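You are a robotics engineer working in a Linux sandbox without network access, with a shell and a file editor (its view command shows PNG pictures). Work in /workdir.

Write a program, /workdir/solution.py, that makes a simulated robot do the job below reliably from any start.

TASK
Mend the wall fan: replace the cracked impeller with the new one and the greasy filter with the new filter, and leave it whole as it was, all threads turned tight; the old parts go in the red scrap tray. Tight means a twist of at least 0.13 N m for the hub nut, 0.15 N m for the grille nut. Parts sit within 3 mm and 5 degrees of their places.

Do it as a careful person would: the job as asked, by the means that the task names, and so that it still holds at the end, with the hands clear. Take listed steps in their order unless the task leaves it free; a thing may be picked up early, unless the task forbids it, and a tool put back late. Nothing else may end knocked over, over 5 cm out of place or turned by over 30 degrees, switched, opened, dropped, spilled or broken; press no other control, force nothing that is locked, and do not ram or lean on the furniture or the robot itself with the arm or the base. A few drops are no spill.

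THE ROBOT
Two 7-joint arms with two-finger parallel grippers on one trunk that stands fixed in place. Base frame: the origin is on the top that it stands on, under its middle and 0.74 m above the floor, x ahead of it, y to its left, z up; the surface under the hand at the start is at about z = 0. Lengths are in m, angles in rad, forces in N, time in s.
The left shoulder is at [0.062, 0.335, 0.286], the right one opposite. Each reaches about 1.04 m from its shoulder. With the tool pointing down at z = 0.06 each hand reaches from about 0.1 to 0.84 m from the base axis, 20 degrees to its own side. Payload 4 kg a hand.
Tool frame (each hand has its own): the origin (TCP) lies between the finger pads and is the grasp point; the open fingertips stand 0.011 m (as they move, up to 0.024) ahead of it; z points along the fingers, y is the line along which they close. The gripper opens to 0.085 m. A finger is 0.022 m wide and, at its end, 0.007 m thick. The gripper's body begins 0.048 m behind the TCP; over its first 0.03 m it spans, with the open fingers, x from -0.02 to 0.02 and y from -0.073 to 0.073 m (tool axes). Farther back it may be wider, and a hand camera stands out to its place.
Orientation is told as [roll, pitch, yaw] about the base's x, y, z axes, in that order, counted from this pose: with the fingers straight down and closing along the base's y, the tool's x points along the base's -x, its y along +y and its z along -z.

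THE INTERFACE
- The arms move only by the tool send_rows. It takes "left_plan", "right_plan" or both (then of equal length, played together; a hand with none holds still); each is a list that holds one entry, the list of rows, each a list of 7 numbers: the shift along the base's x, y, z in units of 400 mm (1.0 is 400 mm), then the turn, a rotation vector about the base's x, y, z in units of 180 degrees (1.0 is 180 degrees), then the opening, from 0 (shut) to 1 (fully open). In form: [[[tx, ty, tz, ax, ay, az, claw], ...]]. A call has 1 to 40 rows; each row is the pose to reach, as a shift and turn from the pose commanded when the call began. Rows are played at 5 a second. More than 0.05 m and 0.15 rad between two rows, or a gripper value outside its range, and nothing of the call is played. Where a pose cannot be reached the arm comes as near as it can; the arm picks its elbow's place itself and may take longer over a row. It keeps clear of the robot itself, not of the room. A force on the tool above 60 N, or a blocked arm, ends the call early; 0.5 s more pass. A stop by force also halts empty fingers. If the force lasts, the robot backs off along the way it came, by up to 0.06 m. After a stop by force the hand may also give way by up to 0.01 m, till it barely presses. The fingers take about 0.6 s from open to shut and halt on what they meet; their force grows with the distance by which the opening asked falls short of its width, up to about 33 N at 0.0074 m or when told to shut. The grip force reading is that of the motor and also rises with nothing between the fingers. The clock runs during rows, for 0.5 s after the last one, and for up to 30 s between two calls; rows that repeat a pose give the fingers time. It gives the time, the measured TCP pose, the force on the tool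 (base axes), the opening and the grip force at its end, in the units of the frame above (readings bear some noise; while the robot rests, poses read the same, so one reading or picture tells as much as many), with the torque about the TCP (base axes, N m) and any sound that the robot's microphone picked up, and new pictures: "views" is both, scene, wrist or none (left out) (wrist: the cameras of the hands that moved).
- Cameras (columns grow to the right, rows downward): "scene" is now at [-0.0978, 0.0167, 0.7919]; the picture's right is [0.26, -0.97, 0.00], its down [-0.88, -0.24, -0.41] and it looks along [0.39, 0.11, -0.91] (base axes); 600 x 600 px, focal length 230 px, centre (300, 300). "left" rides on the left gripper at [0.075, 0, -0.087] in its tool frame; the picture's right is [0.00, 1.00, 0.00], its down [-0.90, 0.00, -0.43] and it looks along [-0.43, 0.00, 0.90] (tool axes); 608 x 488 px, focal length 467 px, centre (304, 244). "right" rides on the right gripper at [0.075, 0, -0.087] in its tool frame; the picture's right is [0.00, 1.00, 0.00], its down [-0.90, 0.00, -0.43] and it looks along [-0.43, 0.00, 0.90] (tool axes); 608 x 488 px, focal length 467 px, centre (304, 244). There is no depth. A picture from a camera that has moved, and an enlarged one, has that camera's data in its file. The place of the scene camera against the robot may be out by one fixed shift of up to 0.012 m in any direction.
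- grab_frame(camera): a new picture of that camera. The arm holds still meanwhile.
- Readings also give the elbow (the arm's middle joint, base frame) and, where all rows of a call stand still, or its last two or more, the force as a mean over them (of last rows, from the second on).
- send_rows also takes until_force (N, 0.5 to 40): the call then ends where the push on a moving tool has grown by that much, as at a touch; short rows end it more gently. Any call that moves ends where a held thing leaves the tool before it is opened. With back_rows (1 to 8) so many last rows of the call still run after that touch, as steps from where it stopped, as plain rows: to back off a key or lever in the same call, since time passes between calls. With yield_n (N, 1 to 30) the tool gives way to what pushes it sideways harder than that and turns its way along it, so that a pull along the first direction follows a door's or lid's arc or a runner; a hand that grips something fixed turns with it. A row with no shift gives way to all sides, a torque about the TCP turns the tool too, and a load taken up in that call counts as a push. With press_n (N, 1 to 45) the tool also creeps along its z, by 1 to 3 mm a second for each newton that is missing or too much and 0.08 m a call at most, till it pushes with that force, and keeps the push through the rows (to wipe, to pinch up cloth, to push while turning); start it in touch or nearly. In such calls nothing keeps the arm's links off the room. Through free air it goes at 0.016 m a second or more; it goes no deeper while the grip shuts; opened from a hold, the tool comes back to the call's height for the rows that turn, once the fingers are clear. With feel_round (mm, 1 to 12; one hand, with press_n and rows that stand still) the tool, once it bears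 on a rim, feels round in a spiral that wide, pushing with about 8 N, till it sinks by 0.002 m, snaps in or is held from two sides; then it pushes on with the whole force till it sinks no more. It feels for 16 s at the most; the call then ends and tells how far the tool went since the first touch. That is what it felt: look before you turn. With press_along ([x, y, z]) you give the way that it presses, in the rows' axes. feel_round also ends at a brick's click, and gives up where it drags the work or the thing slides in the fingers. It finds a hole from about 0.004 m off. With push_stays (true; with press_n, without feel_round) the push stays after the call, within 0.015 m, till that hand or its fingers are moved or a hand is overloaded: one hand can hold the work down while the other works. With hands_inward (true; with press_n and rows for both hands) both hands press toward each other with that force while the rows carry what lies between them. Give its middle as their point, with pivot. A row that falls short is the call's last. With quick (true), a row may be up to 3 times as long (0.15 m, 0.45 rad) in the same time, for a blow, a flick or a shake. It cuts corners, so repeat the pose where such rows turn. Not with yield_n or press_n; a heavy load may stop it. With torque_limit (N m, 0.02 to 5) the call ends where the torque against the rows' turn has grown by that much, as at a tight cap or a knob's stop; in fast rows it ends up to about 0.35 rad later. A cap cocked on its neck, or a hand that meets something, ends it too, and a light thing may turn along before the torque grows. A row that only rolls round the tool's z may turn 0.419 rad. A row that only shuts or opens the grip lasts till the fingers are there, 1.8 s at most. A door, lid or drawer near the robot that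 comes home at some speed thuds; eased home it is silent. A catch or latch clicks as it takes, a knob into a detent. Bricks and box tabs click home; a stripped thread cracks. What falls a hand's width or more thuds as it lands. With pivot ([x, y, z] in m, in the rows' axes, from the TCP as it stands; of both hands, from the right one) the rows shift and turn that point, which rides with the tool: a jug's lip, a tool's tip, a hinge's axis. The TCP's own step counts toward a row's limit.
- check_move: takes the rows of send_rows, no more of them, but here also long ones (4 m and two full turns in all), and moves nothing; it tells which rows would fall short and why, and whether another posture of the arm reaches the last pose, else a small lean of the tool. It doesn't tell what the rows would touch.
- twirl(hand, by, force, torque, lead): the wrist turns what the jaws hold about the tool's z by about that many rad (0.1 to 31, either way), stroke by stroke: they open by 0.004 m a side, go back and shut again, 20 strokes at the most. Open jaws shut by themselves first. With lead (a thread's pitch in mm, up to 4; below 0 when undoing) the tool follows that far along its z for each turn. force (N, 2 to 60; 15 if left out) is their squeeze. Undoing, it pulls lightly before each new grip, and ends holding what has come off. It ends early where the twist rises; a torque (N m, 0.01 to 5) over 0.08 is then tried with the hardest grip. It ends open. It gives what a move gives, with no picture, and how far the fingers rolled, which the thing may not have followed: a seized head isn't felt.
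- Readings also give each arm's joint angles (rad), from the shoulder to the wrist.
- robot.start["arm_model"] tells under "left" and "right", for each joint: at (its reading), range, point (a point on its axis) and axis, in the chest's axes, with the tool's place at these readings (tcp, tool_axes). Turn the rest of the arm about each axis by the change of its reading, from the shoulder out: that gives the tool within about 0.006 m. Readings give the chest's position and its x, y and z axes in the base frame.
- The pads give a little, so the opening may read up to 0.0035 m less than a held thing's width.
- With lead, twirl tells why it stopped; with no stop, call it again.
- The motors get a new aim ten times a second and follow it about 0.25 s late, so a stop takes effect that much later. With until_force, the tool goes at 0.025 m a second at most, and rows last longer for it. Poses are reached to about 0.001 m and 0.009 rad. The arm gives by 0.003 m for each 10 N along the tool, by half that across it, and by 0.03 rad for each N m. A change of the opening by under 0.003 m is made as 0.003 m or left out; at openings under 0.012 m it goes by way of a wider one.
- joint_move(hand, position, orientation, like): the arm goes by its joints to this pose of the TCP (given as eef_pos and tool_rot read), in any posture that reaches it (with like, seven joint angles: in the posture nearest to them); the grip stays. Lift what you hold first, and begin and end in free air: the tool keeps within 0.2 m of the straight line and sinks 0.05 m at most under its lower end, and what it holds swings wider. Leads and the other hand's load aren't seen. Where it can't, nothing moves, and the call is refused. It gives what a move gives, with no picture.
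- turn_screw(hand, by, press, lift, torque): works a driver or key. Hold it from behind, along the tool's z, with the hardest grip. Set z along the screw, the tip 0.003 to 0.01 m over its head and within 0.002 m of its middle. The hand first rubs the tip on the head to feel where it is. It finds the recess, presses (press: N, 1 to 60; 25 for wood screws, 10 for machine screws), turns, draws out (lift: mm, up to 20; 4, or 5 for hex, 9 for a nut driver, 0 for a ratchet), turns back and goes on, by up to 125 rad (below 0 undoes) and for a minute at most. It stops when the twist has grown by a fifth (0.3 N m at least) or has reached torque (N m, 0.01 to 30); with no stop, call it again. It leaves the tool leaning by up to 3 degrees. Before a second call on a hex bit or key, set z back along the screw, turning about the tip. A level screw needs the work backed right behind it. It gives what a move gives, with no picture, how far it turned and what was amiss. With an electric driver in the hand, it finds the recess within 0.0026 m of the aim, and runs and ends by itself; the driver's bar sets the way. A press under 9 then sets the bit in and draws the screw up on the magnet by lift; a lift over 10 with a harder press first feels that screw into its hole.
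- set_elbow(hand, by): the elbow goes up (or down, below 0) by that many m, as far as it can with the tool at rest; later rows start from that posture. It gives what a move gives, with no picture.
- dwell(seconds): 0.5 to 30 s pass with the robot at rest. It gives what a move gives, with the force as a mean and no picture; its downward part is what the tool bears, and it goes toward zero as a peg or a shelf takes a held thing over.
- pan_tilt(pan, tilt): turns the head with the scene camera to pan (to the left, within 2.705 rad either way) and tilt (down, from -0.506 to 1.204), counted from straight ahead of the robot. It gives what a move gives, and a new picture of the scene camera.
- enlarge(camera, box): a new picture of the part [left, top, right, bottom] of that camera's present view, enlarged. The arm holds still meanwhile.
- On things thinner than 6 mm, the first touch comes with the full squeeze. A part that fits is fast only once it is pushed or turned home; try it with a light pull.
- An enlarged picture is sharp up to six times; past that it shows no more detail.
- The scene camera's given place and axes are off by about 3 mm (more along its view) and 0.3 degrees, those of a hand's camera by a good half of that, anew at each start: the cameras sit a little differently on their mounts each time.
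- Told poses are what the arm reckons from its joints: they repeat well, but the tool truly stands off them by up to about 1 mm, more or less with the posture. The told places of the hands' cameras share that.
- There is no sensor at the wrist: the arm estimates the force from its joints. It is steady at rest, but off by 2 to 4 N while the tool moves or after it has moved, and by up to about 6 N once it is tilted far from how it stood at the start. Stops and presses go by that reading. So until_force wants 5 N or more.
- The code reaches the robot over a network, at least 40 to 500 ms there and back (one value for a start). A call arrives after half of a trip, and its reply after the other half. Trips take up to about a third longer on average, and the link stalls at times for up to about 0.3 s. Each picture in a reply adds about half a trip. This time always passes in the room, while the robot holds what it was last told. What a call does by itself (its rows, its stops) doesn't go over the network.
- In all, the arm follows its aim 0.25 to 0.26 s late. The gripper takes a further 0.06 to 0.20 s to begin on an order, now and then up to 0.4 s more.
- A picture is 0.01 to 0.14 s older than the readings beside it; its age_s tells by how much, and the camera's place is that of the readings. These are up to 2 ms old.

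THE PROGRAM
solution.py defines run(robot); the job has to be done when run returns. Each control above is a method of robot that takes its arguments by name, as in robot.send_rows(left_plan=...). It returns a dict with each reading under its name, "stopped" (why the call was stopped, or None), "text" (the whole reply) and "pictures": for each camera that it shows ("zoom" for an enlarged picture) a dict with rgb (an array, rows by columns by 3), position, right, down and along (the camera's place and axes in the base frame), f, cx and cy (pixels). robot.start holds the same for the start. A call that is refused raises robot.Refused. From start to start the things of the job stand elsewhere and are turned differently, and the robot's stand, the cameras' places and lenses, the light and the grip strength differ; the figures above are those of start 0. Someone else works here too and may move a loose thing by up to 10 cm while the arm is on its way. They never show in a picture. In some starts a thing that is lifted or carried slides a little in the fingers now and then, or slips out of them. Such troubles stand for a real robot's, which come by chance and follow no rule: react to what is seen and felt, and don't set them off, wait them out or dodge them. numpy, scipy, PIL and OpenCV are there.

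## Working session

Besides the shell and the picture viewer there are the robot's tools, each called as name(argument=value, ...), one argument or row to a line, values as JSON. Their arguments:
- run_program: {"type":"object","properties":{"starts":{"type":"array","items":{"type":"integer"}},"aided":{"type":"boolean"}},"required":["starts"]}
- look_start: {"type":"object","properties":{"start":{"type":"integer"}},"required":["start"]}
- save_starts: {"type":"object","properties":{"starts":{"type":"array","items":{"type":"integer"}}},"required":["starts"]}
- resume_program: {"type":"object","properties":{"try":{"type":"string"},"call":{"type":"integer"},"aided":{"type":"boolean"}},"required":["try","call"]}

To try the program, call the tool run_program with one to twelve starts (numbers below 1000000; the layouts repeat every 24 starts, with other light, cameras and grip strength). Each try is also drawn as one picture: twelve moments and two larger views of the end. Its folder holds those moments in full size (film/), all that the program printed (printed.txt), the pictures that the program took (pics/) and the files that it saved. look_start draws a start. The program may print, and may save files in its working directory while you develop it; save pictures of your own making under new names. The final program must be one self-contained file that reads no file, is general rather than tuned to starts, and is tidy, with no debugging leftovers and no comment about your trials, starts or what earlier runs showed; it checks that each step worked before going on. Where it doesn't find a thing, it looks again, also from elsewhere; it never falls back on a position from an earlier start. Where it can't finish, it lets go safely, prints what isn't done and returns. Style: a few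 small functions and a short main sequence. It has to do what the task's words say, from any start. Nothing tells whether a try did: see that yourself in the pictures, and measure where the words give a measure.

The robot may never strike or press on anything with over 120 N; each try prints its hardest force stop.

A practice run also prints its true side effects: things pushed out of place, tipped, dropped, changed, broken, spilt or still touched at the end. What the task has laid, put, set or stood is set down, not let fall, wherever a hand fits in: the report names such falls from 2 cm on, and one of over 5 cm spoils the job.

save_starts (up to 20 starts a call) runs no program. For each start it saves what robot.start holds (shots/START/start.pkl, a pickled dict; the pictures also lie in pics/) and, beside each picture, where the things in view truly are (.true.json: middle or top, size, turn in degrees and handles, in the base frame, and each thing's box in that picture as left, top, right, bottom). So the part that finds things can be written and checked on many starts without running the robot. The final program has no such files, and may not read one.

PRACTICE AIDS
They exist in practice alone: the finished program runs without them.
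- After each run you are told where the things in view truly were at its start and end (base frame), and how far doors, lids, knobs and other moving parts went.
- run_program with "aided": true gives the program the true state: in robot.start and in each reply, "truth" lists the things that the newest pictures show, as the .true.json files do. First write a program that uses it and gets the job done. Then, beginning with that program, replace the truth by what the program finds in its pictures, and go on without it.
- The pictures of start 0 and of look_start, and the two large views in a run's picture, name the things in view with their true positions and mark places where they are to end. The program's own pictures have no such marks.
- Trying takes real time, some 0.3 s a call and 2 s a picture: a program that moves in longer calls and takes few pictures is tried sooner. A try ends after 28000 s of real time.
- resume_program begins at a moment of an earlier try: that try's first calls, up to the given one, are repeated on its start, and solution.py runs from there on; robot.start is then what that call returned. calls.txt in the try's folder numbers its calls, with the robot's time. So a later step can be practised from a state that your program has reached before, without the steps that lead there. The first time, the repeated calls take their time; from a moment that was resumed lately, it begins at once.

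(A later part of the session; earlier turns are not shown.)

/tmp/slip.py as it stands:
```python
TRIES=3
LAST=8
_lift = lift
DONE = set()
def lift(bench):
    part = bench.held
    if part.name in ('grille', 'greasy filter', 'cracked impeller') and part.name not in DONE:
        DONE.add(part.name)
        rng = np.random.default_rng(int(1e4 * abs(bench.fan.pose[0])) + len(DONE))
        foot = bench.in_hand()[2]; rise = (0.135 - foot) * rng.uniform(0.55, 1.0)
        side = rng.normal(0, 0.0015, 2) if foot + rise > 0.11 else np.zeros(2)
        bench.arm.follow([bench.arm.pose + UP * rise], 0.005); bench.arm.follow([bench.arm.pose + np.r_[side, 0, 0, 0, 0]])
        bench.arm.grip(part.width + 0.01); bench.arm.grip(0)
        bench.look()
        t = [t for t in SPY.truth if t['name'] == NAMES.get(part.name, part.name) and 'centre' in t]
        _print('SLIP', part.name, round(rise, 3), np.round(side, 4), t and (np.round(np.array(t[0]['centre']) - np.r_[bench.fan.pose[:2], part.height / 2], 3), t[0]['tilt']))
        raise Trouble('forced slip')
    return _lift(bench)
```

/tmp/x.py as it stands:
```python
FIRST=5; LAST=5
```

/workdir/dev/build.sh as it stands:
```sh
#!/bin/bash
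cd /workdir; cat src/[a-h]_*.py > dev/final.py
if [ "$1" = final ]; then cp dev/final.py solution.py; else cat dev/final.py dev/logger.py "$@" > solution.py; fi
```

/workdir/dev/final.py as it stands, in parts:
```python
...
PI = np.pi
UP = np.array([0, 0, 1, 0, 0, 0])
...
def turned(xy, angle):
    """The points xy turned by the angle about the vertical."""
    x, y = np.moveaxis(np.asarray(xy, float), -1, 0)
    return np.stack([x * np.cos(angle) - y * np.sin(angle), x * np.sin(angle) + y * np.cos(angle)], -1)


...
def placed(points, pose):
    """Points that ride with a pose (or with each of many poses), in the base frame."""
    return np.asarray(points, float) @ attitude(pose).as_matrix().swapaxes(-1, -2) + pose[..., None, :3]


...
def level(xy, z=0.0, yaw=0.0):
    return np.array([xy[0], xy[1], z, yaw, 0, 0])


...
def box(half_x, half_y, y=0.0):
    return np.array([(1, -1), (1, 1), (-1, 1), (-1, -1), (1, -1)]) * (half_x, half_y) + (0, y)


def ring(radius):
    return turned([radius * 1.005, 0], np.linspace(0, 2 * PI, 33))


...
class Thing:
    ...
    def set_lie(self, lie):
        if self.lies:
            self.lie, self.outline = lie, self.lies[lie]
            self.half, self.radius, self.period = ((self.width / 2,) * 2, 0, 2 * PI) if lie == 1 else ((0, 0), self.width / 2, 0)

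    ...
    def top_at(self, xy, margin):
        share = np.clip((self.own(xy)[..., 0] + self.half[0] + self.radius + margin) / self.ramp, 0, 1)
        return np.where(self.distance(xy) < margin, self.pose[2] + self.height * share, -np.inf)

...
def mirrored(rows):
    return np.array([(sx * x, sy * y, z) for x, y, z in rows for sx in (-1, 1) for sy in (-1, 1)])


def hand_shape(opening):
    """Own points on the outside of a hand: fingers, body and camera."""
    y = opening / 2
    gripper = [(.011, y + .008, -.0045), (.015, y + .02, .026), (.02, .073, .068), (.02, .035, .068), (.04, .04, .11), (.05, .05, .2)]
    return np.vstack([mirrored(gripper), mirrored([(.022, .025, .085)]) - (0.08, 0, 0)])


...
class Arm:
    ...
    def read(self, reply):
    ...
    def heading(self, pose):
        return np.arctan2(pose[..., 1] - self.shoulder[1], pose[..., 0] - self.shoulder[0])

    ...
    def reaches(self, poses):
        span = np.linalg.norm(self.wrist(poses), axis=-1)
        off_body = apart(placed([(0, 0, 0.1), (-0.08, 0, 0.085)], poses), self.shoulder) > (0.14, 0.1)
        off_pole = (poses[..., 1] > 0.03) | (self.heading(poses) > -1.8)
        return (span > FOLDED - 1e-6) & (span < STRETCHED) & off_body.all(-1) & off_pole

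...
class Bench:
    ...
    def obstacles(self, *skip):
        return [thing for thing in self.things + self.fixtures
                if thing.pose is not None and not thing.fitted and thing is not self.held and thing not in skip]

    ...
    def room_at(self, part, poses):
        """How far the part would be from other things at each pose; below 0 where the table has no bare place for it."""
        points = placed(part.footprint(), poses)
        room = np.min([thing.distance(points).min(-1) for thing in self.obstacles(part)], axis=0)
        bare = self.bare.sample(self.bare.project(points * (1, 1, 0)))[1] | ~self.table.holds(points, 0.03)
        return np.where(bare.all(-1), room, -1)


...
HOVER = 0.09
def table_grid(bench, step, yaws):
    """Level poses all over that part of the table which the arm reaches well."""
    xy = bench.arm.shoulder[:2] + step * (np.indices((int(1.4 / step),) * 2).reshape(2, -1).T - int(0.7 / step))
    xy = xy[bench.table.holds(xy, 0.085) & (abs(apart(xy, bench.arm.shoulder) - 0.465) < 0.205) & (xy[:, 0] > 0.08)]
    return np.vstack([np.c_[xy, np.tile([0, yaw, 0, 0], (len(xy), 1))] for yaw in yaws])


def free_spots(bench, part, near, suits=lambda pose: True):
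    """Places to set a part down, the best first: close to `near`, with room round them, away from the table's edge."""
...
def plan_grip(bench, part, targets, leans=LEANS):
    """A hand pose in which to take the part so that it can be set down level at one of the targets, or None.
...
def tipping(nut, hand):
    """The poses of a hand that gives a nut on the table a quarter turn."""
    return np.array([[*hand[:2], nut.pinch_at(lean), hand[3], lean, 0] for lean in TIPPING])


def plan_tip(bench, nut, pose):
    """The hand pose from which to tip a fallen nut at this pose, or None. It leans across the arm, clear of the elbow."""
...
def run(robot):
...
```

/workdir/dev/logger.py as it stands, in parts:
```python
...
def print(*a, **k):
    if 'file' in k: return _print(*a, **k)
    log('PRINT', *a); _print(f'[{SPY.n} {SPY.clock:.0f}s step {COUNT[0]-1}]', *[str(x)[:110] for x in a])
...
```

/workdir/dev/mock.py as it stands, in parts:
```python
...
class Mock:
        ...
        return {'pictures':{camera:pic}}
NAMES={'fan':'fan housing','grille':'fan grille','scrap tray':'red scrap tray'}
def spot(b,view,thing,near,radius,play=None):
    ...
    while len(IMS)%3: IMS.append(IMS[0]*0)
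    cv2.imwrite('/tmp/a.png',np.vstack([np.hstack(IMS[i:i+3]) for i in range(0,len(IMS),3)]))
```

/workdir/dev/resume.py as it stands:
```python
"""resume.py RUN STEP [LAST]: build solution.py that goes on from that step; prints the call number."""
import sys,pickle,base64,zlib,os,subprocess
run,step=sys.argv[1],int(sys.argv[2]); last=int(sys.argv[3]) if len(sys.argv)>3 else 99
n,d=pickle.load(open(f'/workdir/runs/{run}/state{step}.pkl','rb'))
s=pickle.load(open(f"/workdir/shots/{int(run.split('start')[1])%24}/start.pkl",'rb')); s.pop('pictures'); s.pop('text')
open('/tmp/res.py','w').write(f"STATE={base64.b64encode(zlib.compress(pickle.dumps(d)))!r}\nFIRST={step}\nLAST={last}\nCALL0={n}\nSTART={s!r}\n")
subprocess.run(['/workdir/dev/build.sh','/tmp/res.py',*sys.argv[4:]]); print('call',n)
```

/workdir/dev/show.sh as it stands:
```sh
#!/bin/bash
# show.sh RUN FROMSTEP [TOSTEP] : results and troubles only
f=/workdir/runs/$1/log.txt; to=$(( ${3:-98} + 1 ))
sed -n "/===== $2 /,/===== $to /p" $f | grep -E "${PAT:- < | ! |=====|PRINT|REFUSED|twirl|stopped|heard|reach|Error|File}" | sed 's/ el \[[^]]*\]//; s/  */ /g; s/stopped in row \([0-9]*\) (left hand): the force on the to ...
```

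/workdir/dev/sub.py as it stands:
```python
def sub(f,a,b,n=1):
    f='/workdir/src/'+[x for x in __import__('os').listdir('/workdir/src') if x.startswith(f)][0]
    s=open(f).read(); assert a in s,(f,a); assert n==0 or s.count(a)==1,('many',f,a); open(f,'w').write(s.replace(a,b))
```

```bash
cd /workdir && dev/build.sh final && cat > /tmp/ttip.py <<'EOF'
import sys
starts=[int(a) for a in sys.argv[1:]]; sys.argv=['x']
exec(open('/workdir/dev/mock.py').read().split("V='-v'")[0]); V=False
_p2=persist
def persist(b,step,*parts):
    if step is put_on and parts[0] in (b.hub_nut,b.nuts[0]):
        nut=parts[0]; out=[]
        for lie in (1,2):
            nut.set_lie(lie); t=time.time()
            def suits(spot): return all(plan_tip(b,nut,spot+level(turned([0.015,0],k*PI/2),0,0.15*(-1)**k)) is not None for k in range(4))
            s=free_spots(b,nut,nut.pose,suits); t1=time.time()-t
            h=plan_grip(b,nut,s) if s else None
            out.append((len(s),round(t1,1),h is not None))
        nut.set_lie(0); print(nut.name[:3],out,end=' ',flush=True)
    return _p2(b,step,*parts)
for s in starts:
    R=Mock(s); print(s,end=' '); run(R)
EOF
(timeout 560 python3 /tmp/ttip.py 0 1 2 3 4 5 6 7 8 9 10 11 > /tmp/m1.txt 2>&1 & timeout 560 python3 /tmp/ttip.py 12 13 14 15 16 17 18 19 20 21 22 23 > /tmp/m2.txt 2>&1; wait); cat /tmp/m1.txt /tmp/m2.txt | cut -c1-170
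```

```text
0 hub [(45, 2.4, True), (43, 1.6, True)] gri [(78, 3.2, True), (52, 2.0, True)] The fan is mended.
1 hub [(44, 2.1, True), (20, 1.4, True)] gri [(81, 3.1, True), (55, 1.9, True)] The fan is mended.
2 hub [(7, 2.1, True), (9, 1.3, True)] gri [(10, 2.7, True), (48, 2.1, True)] The fan is mended.
3 hub [(81, 2.7, True), (30, 1.7, True)] gri [(82, 3.0, True), (35, 1.9, True)] The fan is mended.
4 hub [(83, 2.4, True), (47, 1.6, True)] gri [(96, 3.0, True), (65, 2.0, True)] The fan is mended.
5 hub [(1, 1.5, True), (5, 1.0, True)] gri [(5, 2.4, True), (15, 1.5, True)] The fan is mended.
6 hub [(15, 1.5, True), (38, 1.3, True)] gri [(17, 2.1, True), (41, 1.6, True)] The fan is mended.
7 hub [(18, 1.7, True), (36, 1.3, True)] gri [(35, 2.3, True), (52, 1.6, True)] The fan is mended.
8 hub [(57, 2.3, True), (19, 1.4, True)] gri [(57, 3.0, True), (51, 1.8, True)] The fan is mended.
9 hub [(105, 2.3, True), (39, 1.4, True)] gri [(104, 3.2, True), (73, 1.9, True)] The fan is mended.
10 hub [(0, 1.5, False), (9, 1.0, True)] gri [(5, 2.2, True), (19, 1.4, True)] The fan is mended.
11 hub [(0, 1.5, False), (7, 1.1, True)] gri [(2, 2.2, True), (11, 1.5, True)] The fan is mended.
12 hub [(0, 1.7, False), (0, 1.2, False)] gri [(7, 2.7, True), (12, 1.7, True)] The fan is mended.
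13 hub [(0, 1.8, False), (2, 1.3, True)] gri [(5, 2.4, True), (20, 1.7, True)] The fan is mended.
14 hub [(1, 1.8, True), (4, 1.2, True)] gri [(7, 2.5, True), (22, 1.8, True)] The fan is mended.
15 hub [(10, 2.4, True), (19, 1.6, True)] gri [(13, 2.5, True), (22, 1.6, True)] The fan is mended.
16 hub [(59, 2.1, True), (19, 1.3, True)] gri [(58, 2.6, True), (33, 1.6, True)] The fan is mended.
17 hub [(20, 1.8, True), (22, 1.2, True)] gri [(87, 2.6, True), (63, 1.7, True)] The fan is mended.
18 hub [(4, 2.0, True), (14, 1.3, True)] gri [(9, 2.7, True), (28, 1.8, True)] The fan is mended.
19 hub [(0, 1.2, False), (6, 0.8, True)] gri [(5, 2.0, True), (12, 1.3, True)] The fan is mended.
20 hub [(23, 1.9, True), (15, 1.5, True)] gri [(59, 2.7, True), (25, 1.8, True)] The fan is mended.
21 hub [(92, 2.2, True), (35, 1.2, True)] gri [(96, 3.1, True), (60, 1.8, True)] The fan is mended.
22 hub [(4, 1.6, True), (8, 1.1, True)] gri [(45, 2.5, True), (61, 1.7, True)] The fan is mended.
23 hub [(103, 2.6, True), (36, 1.5, True)] gri [(103, 3.3, True), (69, 1.9, True)] The fan is mended.
```

```bash
cd /workdir && cat > /tmp/ttip2.py <<'EOF'
import sys,collections
starts=[int(a) for a in sys.argv[1:]]; sys.argv=['x']
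exec(open('/workdir/dev/mock.py').read().split("V='-v'")[0]); V=False
_p2=persist
class Stop(Exception): pass
IMS=[]
def persist(b,step,*parts):
    if step is put_on and parts[0] is b.hub_nut:
        nut=parts[0]; nut.set_lie(2); arm=b.arm
        poses=table_grid(b,0.02,[0]); room=b.room_at(nut,poses); poses=poses[room>0.02]
        shape = np.vstack([hand_shape(0.05), mirrored(product([0.07], [0, 0.07], [0.27, 0.33, 0.39]))])
        C=collections.Counter()
        im=np.full((520,520,3),255,np.uint8); P=lambda xy:np.round(np.c_[260-(xy[:,1]-0.25)*400,440-xy[:,0]*400]).astype('i4')
        for t in [b.table]+b.things+b.fixtures:
            if t is None or t.pose is None: continue
            c=np.vstack([ring(t.radius+1e-4)+o for o in box(*t.half)]); c=cv2.convexHull(P(placed(np.c_[c,np.zeros(len(c))],t.pose)))
            cv2.polylines(im,[c],True,{'scrap tray':(0,0,255),'fan':(0,120,0),'table':(0,150,200),'leaflet':(200,0,200)}.get(t.name,(0,0,0)),1)
        for p in poses:
            ok=False
            for turn in np.r_[np.arange(-5.3,-0.9,0.2)]:
                hands=tipping(nut,level(p,0,arm.heading(p)+turn))
                if not 0.7<abs(turn+PI)<2.2: C['angle']+=1; continue
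                if not arm.reaches(np.vstack([hands,hands+UP*HOVER])).all(): C['reach']+=1; continue
                pts=placed(shape,hands); bad=[t.name for t in b.obstacles(nut) if (t.top_at(pts,0.012)+0.012-pts[...,2]).max()>0]
                for n in bad: C[n]+=1
                if not bad: C['ok']+=1; ok=True
            cv2.circle(im,tuple(map(int,P(p[None])[0])),2,(0,180,0) if ok else (0,0,255),-1)
        print(len(poses),dict(C)); cv2.putText(im,str(R.s),(10,30),0,1,(0,0,0)); IMS.append(im)
        raise Stop
    return _p2(b,step,*parts)
for s in starts:
    R=Mock(s); print(s,end=' ')
    try: run(R)
    except Stop: pass
cv2.imwrite('/tmp/a.png',np.hstack(IMS))
EOF
python3 /tmp/ttip2.py 12 10 19
```

```text
12 264 {'reach': 789, 'arm': 525, 'wall': 779, 'angle': 1848, 'pole': 427, 'foot of the pole': 245, 'leaflet': 1392, 'ok': 39, 'grille': 870, 'new filter': 285, 'fan': 1134, 'grille nut': 133, 'scrap tray': 1216, 'cracked impeller': 476, 'greasy filter': 535}
10 232 {'reach': 865, 'new filter': 613, 'arm': 541, 'wall': 920, 'angle': 1624, 'pole': 628, 'leaflet': 1520, 'foot of the pole': 403, 'fan': 540, 'grille nut': 108, 'ok': 56, 'scrap tray': 567, 'grille': 229, 'greasy filter': 390, 'cracked impeller': 122}
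19 218 {'reach': 1155, 'new filter': 646, 'arm': 611, 'wall': 924, 'leaflet': 1509, 'angle': 1526, 'pole': 612, 'foot of the pole': 407, 'fan': 384, 'grille nut': 64, 'ok': 40, 'grille': 129, 'scrap tray': 387, 'cracked impeller': 114, 'greasy filter': 192}
```

View /tmp/a.png

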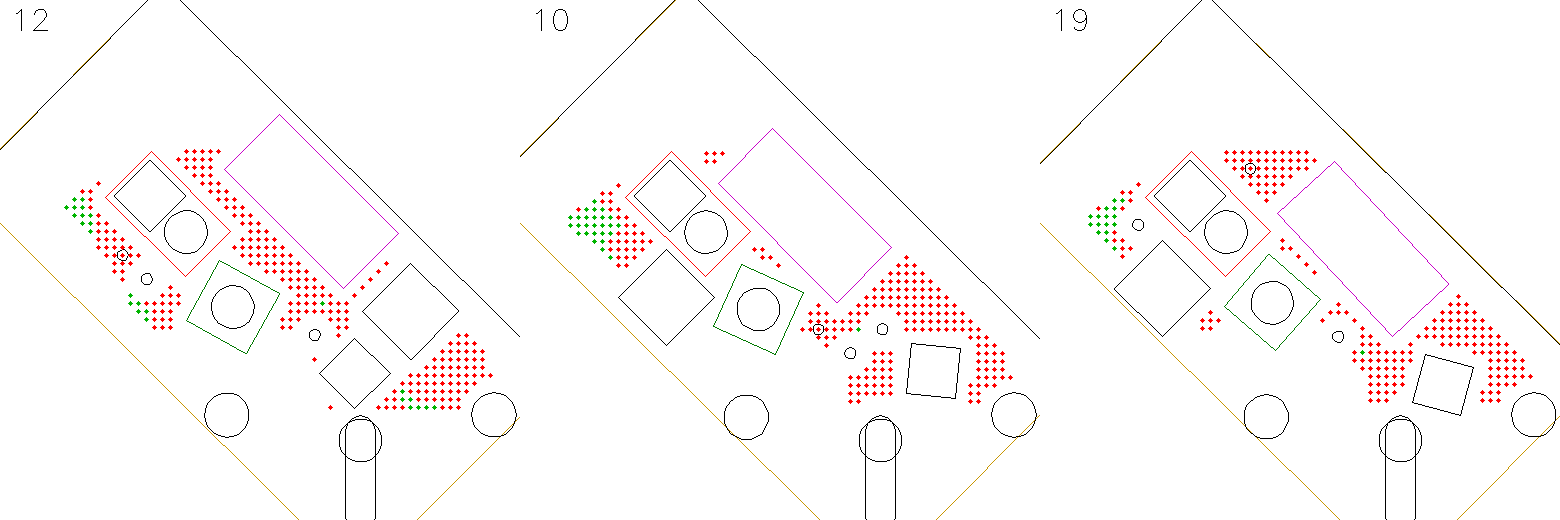

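```bash
cd /workdir && python3 - <<'EOF'
import sys; sys.path.insert(0,'dev')
from sub import sub
sub('g',"turned([0.015, 0], k * PI / 2), 0, 0.15 * (-1) ** k)","turned([0.008, 0], k * PI / 2), 0, 0.06 * (-1) ** k)")
sub('f',"for turn in (-1.7, -4.6, -2.3, -4.0) if nut.radius","for turn in (-1.7, -4.6, -2.0, -4.3, -1.4, -4.9, -2.3, -4.0, -1.1) if nut.radius")
sub('f',"PI / 6 if part.pitch else PI / 2","PI / 10 if part.pitch else PI / 2")
EOF
dev/build.sh final; sed -i 's/turned(\[0.015,0\],k\*PI\/2),0,0.15\*/turned([0.008,0],k*PI\/2),0,0.06*/' /tmp/ttip.py
(timeout 560 python3 /tmp/ttip.py 5 10 11 12 2 > /tmp/m1.txt 2>&1 & timeout 560 python3 /tmp/ttip.py 13 14 18 19 22 > /tmp/m2.txt 2>&1; wait); cat /tmp/m1.txt /tmp/m2.txt | cut -c1-170
```

```text
5 hub [(4, 2.6, True), (14, 2.3, True)] gri [(24, 4.1, True), (40, 3.6, True)] The fan is mended.
10 hub [(5, 2.6, True), (16, 2.2, True)] gri [(27, 3.9, True), (47, 3.3, True)] The fan is mended.
11 hub [(3, 2.6, True), (15, 2.4, True)] gri [(16, 3.8, True), (29, 3.4, True)] The fan is mended.
12 hub [(6, 2.6, True), (8, 2.5, True)] gri [(39, 4.1, True), (56, 3.7, True)] The fan is mended.
2 hub [(32, 3.2, True), (35, 2.6, True)] gri [(90, 4.4, True), (123, 4.6, True)] The fan is mended.
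13 hub [(8, 3.1, True), (16, 3.0, True)] gri [(33, 4.1, True), (58, 4.1, True)] The fan is mended.
14 hub [(4, 3.1, True), (10, 2.5, True)] gri [(51, 4.3, True), (69, 3.9, True)] The fan is mended.
18 hub [(47, 3.6, True), (36, 2.9, True)] gri [(87, 4.5, True), (96, 4.1, True)] The fan is mended.
19 hub [(5, 2.1, True), (11, 1.6, True)] gri [(22, 3.1, True), (23, 2.6, True)] The fan is mended.
22 hub [(24, 2.7, True), (28, 2.7, True)] gri [(186, 4.4, True), (127, 3.7, True)] The fan is mended.
```

```bash
cd /workdir && echo "FIRST=13; LAST=99" > /tmp/x.py && python3 dev/resume.py 052_start13 14 99 /tmp/x.py
```

```text
call 770
```

resume_program(
  try="052_start13",
  call=770,
  aided=true,
)

```text
start 13: the program ran to its end; ended at 2431 s after 148 calls; force stops 0; side effects: none; picture: runs/054_start13/film.png
truly, at the start (base frame, m): fan housing middle [0.252, 0.4, 0.055], turned -132.0 degrees; new impeller middle [0.193, 0.078, 0.012], turned 143.0 degrees; new filter middle [0.107, -0.097, 0.011], turned -73.0 degrees; fan grille middle [0.252, 0.4, 0.097], turned -132.0 degrees; grille nut middle [0.301, 0.455, 0.107], turned -132.0 degrees; grille nut middle [0.202, 0.344, 0.107], turned -132.0 degrees; greasy filter middle [0.252, 0.4, 0.083], turned -132.0 degrees; red scrap tray top [0.566, 0.481, 0.004], turned -135.0 degrees; leaflet middle [0.554, 0.172, 0.133], turned -138.0 degrees; red scrap tray middle [0.566, 0.481, 0.013], turned -135.0 degrees
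truly, at the end (base frame, m): fan housing middle [0.249, 0.4, 0.055], turned -132.0 degrees; new filter middle [0.249, 0.4, 0.083], turned 48.0 degrees; fan grille middle [0.25, 0.4, 0.097], turned -132.0 degrees; grille nut middle [0.298, 0.455, 0.107], turned -6.0 degrees; grille nut middle [0.199, 0.345, 0.107], turned -126.0 degrees; cracked impeller middle [0.605, 0.533, 0.016], turned -90.0 degrees; greasy filter middle [0.521, 0.435, 0.015], turned -135.0 degrees; red scrap tray top [0.566, 0.481, 0.004], turned -135.0 degrees
[779 1950s step 13] Trouble: there is no way to grip the grille nut
[918 2431s step 16] The fan is mended.
```

```bash
cd /workdir && PAT=" < (spot_f|lower)| ! |=====|PRINT|REFUSED|stopped|leant|> tip|> pick|> set_d" W=150 dev/show.sh 054_start13 13 | head -40; grep -h "leant" runs/05[2-4]*/log.txt | wc -l; echo "FIRST=14; LAST=99" > /tmp/x.py && python3 dev/resume.py 052_start12 15 99 /tmp/x.py
```

```text
[ 770 1939.1] ===== 13 put_on grille nut
[ 775 1944.1] > pick grille nut 
[ 779 1950.4] < spot_fallen grille nut lie 1 r0.120 [1.0, 0.48, 0.41, 0.33, 0.29, 0.24] (440.3 653.5 2.1 | 5.498) ERR (2.3 -1.5 -2.9) yaw 90.0 tilt 90
[ 779 1950.4] ! approach Trouble('there is no way to grip the grille nut')
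[ 779 1950.4] ! pick Trouble('there is no way to grip the grille nut')
[ 779 1950.4] ! fetch Trouble('there is no way to grip the grille nut')
[ 779 1950.4] PRINT Trouble: there is no way to grip the grille nut
[ 783 1956.1] > tip_over grille nut
[ 788 1964.1] < spot_fallen grille nut lie 1 r0.120 [0.69, 0.42, 0.32, 0.26, 0.0, 0.0] (441.1 652.0 3.5 | 5.495) ERR (3.1 -3.0 -1.5) yaw 89.8 tilt 90
[ 791 1972.3] < lower goal (441.1 652.0 13.8 | -0.789 1.050 0.000) height -0.6
[ 796 1980.0] < lower goal (440.7 652.1 11.4 | -0.789 -0.521 0.000) height 0.1
[ 803 1990.4] < spot_fallen grille nut lie 0 r0.120 [1.0, 1.0, 0.69, 0.48, 0.26, 0.2] (440.3 652.5 1.3 | -0.788) ERR (0.3 0.5 1.3) yaw -0.0 tilt 0
[ 803 1990.4] > pick grille nut 
[ 805 1993.0] < spot_fallen grille nut lie 0 r0.120 [1.0, 1.0, 0.73, 0.42, 0.0, 0.0] (440.5 652.6 1.6 | -0.788) ERR (0.5 0.6 1.6) yaw -0.0 tilt 0
[ 808 2000.3] < lower goal (440.5 652.6 8.1 | -2.456) height 0.1
[ 818 2013.8] . send_ left_=12 until=7 (305.1 369.2 136.7 | -0.758 0.005 0.003) f [0.3, -0.9, -1.5] tz 0.05 w 0.0269 touch 10
[ 818 2013.8] < lower goal (304.8 369.9 114.0 | -0.762 0.007 0.000) height 2.7
[ 824 2021.1] . send_ left_=13 until=7 (304.7 368.8 133.2 | -0.760 0.007 0.000) f [2.3, -1.3, 0.3] tz 0.19 w 0.0269 touch 12
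[ 824 2021.1] < lower goal (305.1 370.1 114.0 | -0.762 0.007 0.000) height -0.8
[ 846 2175.2] . twirl by=3.6 lead=1.0 force=15 torqu=0.22 (303.6 367.7 125.8 | -1.454) f [2.1, 0.0, -1.5] tz 0.19 w 0.0398 fingers rolled: 0.716 | str
[ 848 2190.7] . twirl by=2 lead=1.0 force=15 torqu=0.22 (303.6 368.1 125.4 | -1.264 -0.002 0.002) f [2.5, -0.8, -1.7] tz 0.16 w 0.0406 fingers rolled:
[ 851 2194.1] ===== 14 put_on grille nut
[ 851 2194.1] > pick grille nut 
[ 856 2204.3] < lower goal (520.6 697.4 8.0 | -2.163) height -0.8
[ 866 2218.9] . send_ left_=13 until=7 (294.3 516.3 132.2 | -0.234 0.007 -0.012) f [1.5, -0.9, 1.6] tz 0.24 w 0.0269 touch 12
[ 866 2218.9] < lower goal (294.4 516.7 112.0 | -0.243 0.004 -0.005) height 0.2
[ 888 2371.7] . twirl by=3.6 lead=1.0 force=15 torqu=0.22 (293.3 516.4 125.6 | -0.981 0.002 0.000) f [3.2, -1.0, -0.7] tz -0.03 w 0.0406 fingers rolle
[ 890 2386.9] . twirl by=2 lead=1.0 force=15 torqu=0.22 (293.4 516.1 125.7 | -0.734 -0.002 0.002) f [2.7, 0.4, 0.2] tz 0.17 w 0.0398 fingers rolled: 0
[ 895 2393.1] ===== 15 put_back
[ 897 2397.5] > pick fan 
[ 902 2407.9] < lower goal (298.0 442.8 105.9 | -1.499 -0.080 0.000) height -0.1
[ 906 2411.0] > set_down 
[ 911 2418.8] . send_ left_=10 until=7 (251.9 401.3 126.6 | -2.299 -0.078 -0.005) f [1.8, -0.9, -11.1] tz 0.01 w 0.0179 touch 9
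[ 911 2418.8] < lower goal (250.9 399.7 106.4 | -2.296 -0.076 0.001) height 0.2
[ 914 2421.6] ===== 16 stand_aside
[ 918 2430.8] PRINT The fan is mended.
28
call 842
```

```bash
cd /workdir && echo "TRIES = 6; SLIP_FROM=[3,4,6]" > /tmp/x.py; dev/build.sh dev/slip.py /tmp/x.py
```

```text
(no output)
```

run_program(
  starts=[12,10,19,5,9,16],
  aided=true,
)

```text
start 12: the program ran to its end; ended at 2123 s after 773 calls; force stops 0; side effects: none; picture: runs/055_start12/film.png
truly, at the start (base frame, m): fan housing middle [0.275, 0.365, 0.055], turned -119.0 degrees; new impeller middle [0.131, 0.198, 0.012], turned 79.0 degrees; new filter middle [0.167, 0.014, 0.011], turned -135.0 degrees; fan grille middle [0.275, 0.365, 0.097], turned -119.0 degrees; grille nut middle [0.311, 0.429, 0.107], turned -119.0 degrees; grille nut middle [0.239, 0.3, 0.107], turned -119.0 degrees; greasy filter middle [0.275, 0.365, 0.083], turned -119.0 degrees; red scrap tray top [0.566, 0.481, 0.004], turned -135.0 degrees; leaflet middle [0.598, 0.123, 0.133], turned -135.0 degrees; red scrap tray middle [0.566, 0.481, 0.013], turned -135.0 degrees
truly, at the end (base frame, m): fan housing middle [0.274, 0.364, 0.055], turned -118.0 degrees; new filter middle [0.275, 0.364, 0.083], turned -118.0 degrees; fan grille middle [0.275, 0.364, 0.097], turned -119.0 degrees; grille nut middle [0.309, 0.429, 0.107], turned 94.0 degrees; grille nut middle [0.239, 0.299, 0.107], turned 69.0 degrees; cracked impeller middle [0.613, 0.526, 0.016], turned -97.0 degrees; greasy filter middle [0.522, 0.435, 0.015], turned -135.0 degrees; red scrap tray top [0.566, 0.481, 0.004], turned -135.0 degrees
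[203 step 6] Trouble: there is nothing between the fingers
[276 step 7] Trouble: the hub nut is stuck
[773 step 16] The fan is mended.

start 10: the program ran to its end; ended at 1346 s after 525 calls; force stops 0; side effects: none; picture: runs/055_start10/film.png
truly, at the start (base frame, m): fan housing middle [0.292, 0.315, 0.055], turned -114.0 degrees; new impeller middle [0.148, 0.183, 0.012], turned 158.0 degrees; new filter middle [0.174, -0.132, 0.011], turned 174.0 degrees; fan grille middle [0.292, 0.315, 0.097], turned -114.0 degrees; grille nut middle [0.322, 0.382, 0.107], turned -114.0 degrees; grille nut middle [0.263, 0.247, 0.107], turned -114.0 degrees; greasy filter middle [0.292, 0.315, 0.083], turned -114.0 degrees; red scrap tray top [0.566, 0.481, 0.004], turned -135.0 degrees; leaflet middle [0.563, 0.189, 0.133], turned -135.0 degrees; red scrap tray middle [0.566, 0.481, 0.013], turned -135.0 degrees
truly, at the end (base frame, m): fan housing middle [0.326, 0.307, 0.055], turned -113.0 degrees; new impeller middle [0.148, 0.183, 0.012], turned 158.0 degrees; new filter middle [0.174, -0.132, 0.011], turned 174.0 degrees; fan grille middle [0.379, 0.555, 0.018], turned -135.0 degrees; hub nut middle [0.32, -0.065, 0.009], turned -55.0 degrees; grille nut middle [0.258, -0.005, 0.008], turned -138.0 degrees; grille nut middle [0.219, 0.074, 0.008], turned -110.0 degrees; cracked impeller middle [0.336, 0.308, 0.064], turned -103.0 degrees; greasy filter middle [0.521, 0.436, 0.015], turned -135.0 degrees; red scrap tray top [0.566, 0.481, 0.004], turned -135.0 degrees
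[177 step 6] Trouble: the greasy filter is not in the tray
[247 step 7] Trouble: the hub nut is stuck
[335 step 8] Trouble: the fingers did not get round the cracked impeller
[382 step 8] Trouble: the fingers did not get round the cracked impeller
[427 step 8] Trouble: the fingers did not get round the cracked impeller
[472 step 8] Trouble: the fingers did not get round the cracked impeller
[519 step 8] Trouble: the fingers did not get round the cracked impeller
[525 step 9] Not done: scrap the cracked impeller; fit the new impeller;

start 19: the program ran to its end; ended at 1207 s after 441 calls; force stops 0; side effects: none; picture: runs/055_start19/film.png
truly, at the start (base frame, m): fan housing middle [0.303, 0.354, 0.055], turned -131.0 degrees; new impeller middle [0.137, 0.136, 0.012], turned 148.0 degrees; new filter middle [0.138, -0.107, 0.011], turned -105.0 degrees; fan grille middle [0.303, 0.354, 0.097], turned -131.0 degrees; grille nut middle [0.352, 0.41, 0.107], turned -131.0 degrees; grille nut middle [0.254, 0.298, 0.107], turned -131.0 degrees; greasy filter middle [0.303, 0.354, 0.083], turned -131.0 degrees; red scrap tray top [0.566, 0.481, 0.004], turned -135.0 degrees; leaflet middle [0.479, 0.093, 0.133], turned -137.0 degrees; red scrap tray middle [0.566, 0.481, 0.013], turned -135.0 degrees
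truly, at the end (base frame, m): fan housing middle [0.345, 0.321, 0.055], turned -131.0 degrees; new impeller middle [0.137, 0.136, 0.012], turned 148.0 degrees; new filter middle [0.138, -0.107, 0.011], turned -105.0 degrees; fan grille middle [0.38, 0.596, 0.018], turned -135.0 degrees; hub nut middle [0.684, 0.379, 0.009], turned 3.0 degrees; grille nut middle [0.533, 0.682, 0.008], turned -60.0 degrees; grille nut middle [0.259, 0.155, 0.008], turned -66.0 degrees; cracked impeller middle [0.341, 0.334, 0.062], turned 29.0 degrees; greasy filter middle [0.521, 0.435, 0.015], turned -135.0 degrees; red scrap tray top [0.566, 0.481, 0.004], turned -135.0 degrees
[378 step 8] Trouble: there is no way to grip the cracked impeller
[391 step 8] Trouble: there is no way to grip the cracked impeller
[404 step 8] Trouble: there is no way to grip the cracked impeller
[417 step 8] Trouble: there is no way to grip the cracked impeller
[430 step 8] Trouble: there is no way to grip the cracked impeller
[441 step 9] Not done: scrap the cracked impeller; fit the new impeller;

start 5: the program ran to its end; ended at 2171 s after 763 calls; force stops 0; side effects: none; picture: runs/055_start5/film.png
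truly, at the start (base frame, m): fan housing middle [0.289, 0.338, 0.055], turned -163.0 degrees; new impeller middle [0.099, 0.145, 0.012], turned -150.0 degrees; new filter middle [0.198, -0.076, 0.011], turned -2.0 degrees; fan grille middle [0.289, 0.338, 0.097], turned -163.0 degrees; grille nut middle [0.36, 0.359, 0.107], turned -163.0 degrees; grille nut middle [0.218, 0.316, 0.107], turned -163.0 degrees; greasy filter middle [0.289, 0.338, 0.083], turned -163.0 degrees; red scrap tray top [0.566, 0.481, 0.004], turned -135.0 degrees; leaflet middle [0.534, 0.092, 0.133], turned -134.0 degrees; red scrap tray middle [0.566, 0.481, 0.013], turned -135.0 degrees
truly, at the end (base frame, m): fan housing middle [0.286, 0.338, 0.055], turned -163.0 degrees; new filter middle [0.287, 0.338, 0.083], turned 17.0 degrees; fan grille middle [0.287, 0.338, 0.097], turned -163.0 degrees; grille nut middle [0.357, 0.36, 0.107], turned 125.0 degrees; grille nut middle [0.215, 0.317, 0.107], turned -77.0 degrees; cracked impeller middle [0.604, 0.532, 0.016], turned -96.0 degrees; greasy filter middle [0.521, 0.436, 0.015], turned -135.0 degrees; red scrap tray top [0.566, 0.481, 0.004], turned -135.0 degrees
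[250 step 7] Trouble: the hub nut is stuck
[762 step 16] The fan is mended.

start 9: the program ran to its end; ended at 1184 s after 405 calls; force stops 0; side effects: none; picture: runs/055_start9/film.png
truly, at the start (base frame, m): fan housing middle [0.268, 0.265, 0.055], turned -71.0 degrees; new impeller middle [0.231, 0.034, 0.012], turned -16.0 degrees; new filter middle [0.191, -0.143, 0.011], turned 36.0 degrees; fan grille middle [0.268, 0.265, 0.097], turned -71.0 degrees; grille nut middle [0.245, 0.335, 0.107], turned -71.0 degrees; grille nut middle [0.292, 0.195, 0.107], turned -71.0 degrees; greasy filter middle [0.268, 0.265, 0.083], turned -71.0 degrees; red scrap tray top [0.26, 0.54, 0.004], turned -90.0 degrees; leaflet middle [0.525, 0.209, 0.133], turned -81.0 degrees; red scrap tray middle [0.26, 0.54, 0.013], turned -90.0 degrees
truly, at the end (base frame, m): fan housing middle [0.282, 0.199, 0.055], turned -101.0 degrees; new impeller middle [0.283, 0.2, 0.04], turned 29.0 degrees; new filter middle [0.191, -0.143, 0.011], turned 36.0 degrees; fan grille middle [0.397, -0.127, 0.018], turned 180.0 degrees; hub nut middle [0.428, -0.028, 0.009], turned -67.0 degrees; grille nut middle [0.418, 0.534, 0.008], turned -35.0 degrees; grille nut middle [0.517, 0.553, 0.008], turned 11.0 degrees; cracked impeller middle [0.261, 0.606, 0.016], turned 0.0 degrees; greasy filter middle [0.259, 0.476, 0.015], turned 0.0 degrees; red scrap tray top [0.26, 0.54, 0.004], turned -90.0 degrees
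[244 step 7] Trouble: the hub nut is stuck
[377 step 10] Trouble: there is no way to grip the hub nut
[380 step 10] Trouble: there is no way to grip the hub nut
[383 step 10] Trouble: there is no way to grip the hub nut
[391 step 10] Trouble: there is no way to grip the hub nut
[394 step 10] Trouble: there is no way to grip the hub nut
[405 step 11] Not done: tighten the hub nut; fit the new filter; fit the g

start 16: the program ran to its end; ended at 2123 s after 742 calls; force stops 0; side effects: none; picture: runs/055_start16/film.png
truly, at the start (base frame, m): fan housing middle [0.17, 0.152, 0.055], turned -120.0 degrees; new impeller middle [0.297, -0.072, 0.012], turned 4.0 degrees; new filter middle [0.23, -0.244, 0.011], turned 167.0 degrees; fan grille middle [0.17, 0.152, 0.097], turned -120.0 degrees; grille nut middle [0.207, 0.216, 0.107], turned -120.0 degrees; grille nut middle [0.132, 0.088, 0.107], turned -120.0 degrees; greasy filter middle [0.17, 0.152, 0.083], turned -120.0 degrees; red scrap tray top [0.26, 0.44, 0.004], turned -90.0 degrees; leaflet middle [0.484, 0.243, 0.133], turned -86.0 degrees; red scrap tray middle [0.26, 0.44, 0.013], turned -90.0 degrees
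truly, at the end (base frame, m): fan housing middle [0.169, 0.15, 0.055], turned -120.0 degrees; new filter middle [0.17, 0.151, 0.083], turned -120.0 degrees; fan grille middle [0.169, 0.15, 0.097], turned -121.0 degrees; grille nut middle [0.206, 0.214, 0.107], turned -103.0 degrees; grille nut middle [0.131, 0.086, 0.107], turned 133.0 degrees; cracked impeller middle [0.262, 0.375, 0.016], turned -57.0 degrees; greasy filter middle [0.26, 0.505, 0.015], turned 0.0 degrees; red scrap tray top [0.26, 0.44, 0.004], turned -90.0 degrees
[555 step 12] Trouble: there is nothing between the fingers
[571 step 12] Trouble: there is nothing between the fingers
[740 step 16] The fan is mended.
```

```bash
cd /workdir; grep -H SLIP runs/055*/log.txt | sed 's/runs\/055_//; s/\/log.txt//; s/ 0.000 0.000)/)/' | cut -c1-170; grep -c leant runs/055*/log.txt
```

```text
start10:[ 156  547.5] SLIP greasy filter from (0.3 0.6 130.0) to ('(1.0 -0.3 83.0)', 0) found (326.0 307.0 73.4 | 1.162)
start10:[ 238  835.1] SLIP hub nut from (0.6 0.2 112.3) to ('(0.8 -0.6 68.0)', 0) found (325.6 305.7 57.2 | 1.162)
start10:[ 293  924.5] SLIP cracked impeller from (35.7 -41.7 140.2) to ('(4.1 -10.5 64.0)', 53) found (325.7 307.2 55.8 | 0.974 0.691 0.643)
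start12:[  81  283.9] SLIP grille nut from (-178.8 -37.2 48.0) to ('(-178.2 -35.7 8.0)', 0) found (277.7 148.6 0.8 | 0.340)
start12:[ 137  510.2] SLIP grille nut from (73.9 -0.5 135.7) to ('(75.6 0.2 113.0)', 0) found (369.6 384.2 102.4 | 1.062)
start12:[ 170  559.6] SLIP grille from (-66.4 -55.2 139.5) to ('(-34.9 -17.7 107.0)', 7) found (329.0 279.5 89.7 | 1.074 0.115 0.000)
start12:[ 267  875.9] SLIP hub nut from (-0.6 0.6 139.5) to ('(1.1 -0.6 68.0)', 0) found (332.3 319.8 56.0 | 1.072)
start12:[ 316  950.6] SLIP cracked impeller from (0.3 -0.7 91.3) to ('(0.7 -2.0 40.0)', 0) found (333.3 320.8 28.2 | 1.516)
start12:[ 355 1020.2] SLIP new impeller from (-163.9 98.6 140.1) to ('(-185.1 107.7 12.0)', 0) found (148.2 208.0 -0.7 | 0.728)
start12:[ 407 1113.5] SLIP hub nut from (194.1 -6.9 51.2) to ('(100.9 25.0 13.0)', 90) found (361.6 421.6 2.8 | -0.214)
start12:[ 510 1421.5] SLIP new filter from (-211.8 -3.6 29.8) to ('(-281.7 -5.3 11.0)', 0) found (200.3 69.6 2.4 | 0.822)
start12:[ 546 1484.4] SLIP grille from (-373.8 -137.9 146.1) to ('(-376.8 -137.8 18.0)', 0) found (272.1 -76.8 -0.4 | -0.605)
start12:[ 587 1548.8] SLIP grille nut from (-209.6 -38.6 62.7) to ('(-172.1 -36.3 8.0)', 180) found (282.1 151.5 3.0 | 0.550)
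start12:[ 706 1886.4] SLIP grille nut from (179.1 46.4 64.9) to ('(190.2 62.6 8.0)', 0) found (370.6 516.5 1.2 | 1.806)
start16:[  78  287.7] SLIP grille nut from (-74.6 0.0 134.8) to ('(-74.3 0.8 113.0)', 0) found (188.2 61.4 104.7 | 1.049)
start16:[ 134  518.9] SLIP grille nut from (-87.1 -27.9 140.5) to ('(-37.4 -52.5 107.0)', 180) found (251.2 66.3 99.0 | 1.044)
start16:[ 216  682.0] SLIP grille from (-37.4 -112.4 140.2) to ('(-37.3 -137.1 69.0)', 29) found (317.9 29.9 53.6 | 1.325 -0.175 0.481)
start16:[ 255  765.3] SLIP greasy filter from (-0.2 0.3 120.6) to ('(0.3 0.6 83.0)', 0) found (225.3 126.3 72.9 | 1.043)
start16:[ 324 1029.2] SLIP hub nut from (-0.8 0.8 126.2) to ('(0.7 0.4 68.0)', 0) found (223.9 125.2 56.1 | 1.045)
start16:[ 364 1104.0] SLIP cracked impeller from (-0.7 0.4 91.1) to ('(-1.2 0.2 40.0)', 0) found (222.0 125.8 28.8 | 1.505)
start16:[ 411 1186.4] SLIP new impeller from (-134.5 -164.0 113.8) to ('(-118.3 -160.9 12.0)', 0) found (302.2 -56.4 -0.4 | -0.126)
start16:[ 444 1239.9] SLIP hub nut from (-200.2 0.7 64.9) to ('(-199.5 2.0 9.0)', 0) found (120.5 -45.8 -0.7 | 1.171)
start16:[ 503 1464.2] SLIP new filter from (-204.5 -157.9 43.1) to ('(-261.2 -179.4 11.0)', 0) found (244.7 -188.8 1.3 | -0.065)
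start16:[ 543 1530.4] SLIP grille from (-81.0 -289.8 122.6) to ('(-90.0 -344.2 18.0)', 0) found (472.9 -124.8 -0.1 | 1.124)
start16:[ 612 1645.8] SLIP grille nut from (-168.8 -44.1 105.3) to ('(-180.9 -57.2 8.0)', 0) found (179.1 -58.8 2.8 | 1.545)
start16:[ 674 1874.3] SLIP grille nut from (-205.5 -34.0 64.6) to ('(-230.9 -34.3 8.0)', 0) found (132.0 -89.8 2.1 | -2.702)
start19:[  80  281.2] SLIP grille nut from (-129.6 -27.8 139.7) to ('(-114.7 -22.6 8.0)', 0) found (287.4 219.9 2.1 | 0.091)
start19:[ 141  519.8] SLIP grille nut from (130.4 -4.6 139.9) to [] found (352.7 503.8 2.5 | 0.846)
start19:[ 217  642.2] SLIP grille from (156.1 69.3 139.7) to ('(118.6 40.2 74.0)', 25) found (389.0 429.1 58.3 | 0.945 0.419 -0.108)
start19:[ 250  701.8] SLIP greasy filter from (0.6 0.0 102.2) to ('(0.3 0.3 83.0)', 0) found (344.9 321.0 73.0 | 0.860)
start19:[ 311  952.0] SLIP hub nut from (82.8 -81.1 139.5) to ('(30.8 -29.9 47.0)', 19) found (382.1 321.1 35.0 | -0.003)
start19:[ 367 1075.8] SLIP cracked impeller from (102.9 -45.2 140.4) to ('(7.2 11.2 62.0)', 119) found (136.9 135.6 -3.3 | 0.804 0.007 -0.003)
start5:[ 118  495.9] SLIP grille nut from (74.7 1.3 139.6) to ('(73.1 1.4 113.0)', 0) found (365.2 385.1 102.5 | 1.075)
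start5:[ 149  546.9] SLIP grille from (0.6 0.6 116.5) to ('(-0.0 1.1 97.0)', 0) found (328.5 321.1 78.8 | 1.090)
start5:[ 182  613.6] SLIP greasy filter from (0.2 0.8 120.8) to ('(-0.9 0.8 83.0)', 0) found (328.4 322.3 73.4 | 1.096)
start5:[ 241  857.5] SLIP hub nut from (-0.3 0.8 125.4) to ('(-0.8 -0.0 68.0)', 0) found (329.8 320.8 56.7 | 1.092)
start5:[ 293  943.6] SLIP cracked impeller from (0.2 1.1 71.8) to ('(-1.3 0.6 40.0)', 0) found (329.5 322.1 28.1 | 1.538)
start5:[ 333 1015.6] SLIP new impeller from (-189.7 76.7 104.3) to ('(-198.9 69.9 12.0)', 0) found (175.1 180.1 -0.7 | 0.424)
start5:[ 384 1107.0] SLIP hub nut from (-307.6 9.5 40.7) to ('(-305.7 8.4 9.0)', 0) found (179.3 56.2 -1.3 | -0.668)
start5:[ 451 1343.3] SLIP new filter from (-324.5 -73.8 124.7) to ('(-362.7 -76.5 11.0)', 0) found (226.7 -33.6 2.5 | 0.050)
start5:[ 492 1413.9] SLIP grille from (236.9 94.3 139.4) to ('(235.5 94.2 18.0)', 0) found (357.3 574.8 -0.2 | 0.803)
start5:[ 530 1480.2] SLIP grille nut from (-193.7 -20.2 59.8) to ('(-224.1 -53.8 8.0)', 180) found (272.7 98.9 1.2 | 0.519)
start5:[ 649 1822.7] SLIP grille nut from (266.8 -28.7 50.1) to ('(308.4 -21.1 14.0)', 90) found (495.3 583.0 1.3 | 4.096)
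start9:[ 165  595.5] SLIP greasy filter from (1.4 0.1 129.9) to ('(1.7 0.4 83.0)', 0) found (282.0 199.0 73.5 | -1.786)
start9:[ 235  878.0] SLIP hub nut from (0.5 0.2 111.4) to ('(1.2 -0.3 68.0)', 0) found (281.2 198.2 56.7 | -1.768)
start9:[ 293  981.2] SLIP cracked impeller from (-0.6 1.0 81.7) to ('(2.5 0.8 40.0)', 0) found (282.0 200.1 28.1 | -1.734)
start9:[ 342 1072.0] SLIP new impeller from (171.2 -17.1 114.3) to ('(172.7 -14.1 12.0)', 0) found (233.0 34.6 0.3 | -0.299)
start9:[ 376 1130.3] SLIP hub nut from (153.2 105.7 137.0) to ('(194.9 187.9 9.0)', 0) found (427.8 -26.3 1.9 | -2.381)
runs/055_start10/log.txt:0
runs/055_start12/log.txt:0
runs/055_start16/log.txt:0
runs/055_start19/log.txt:0
runs/055_start5/log.txt:0
runs/055_start9/log.txt:0
```

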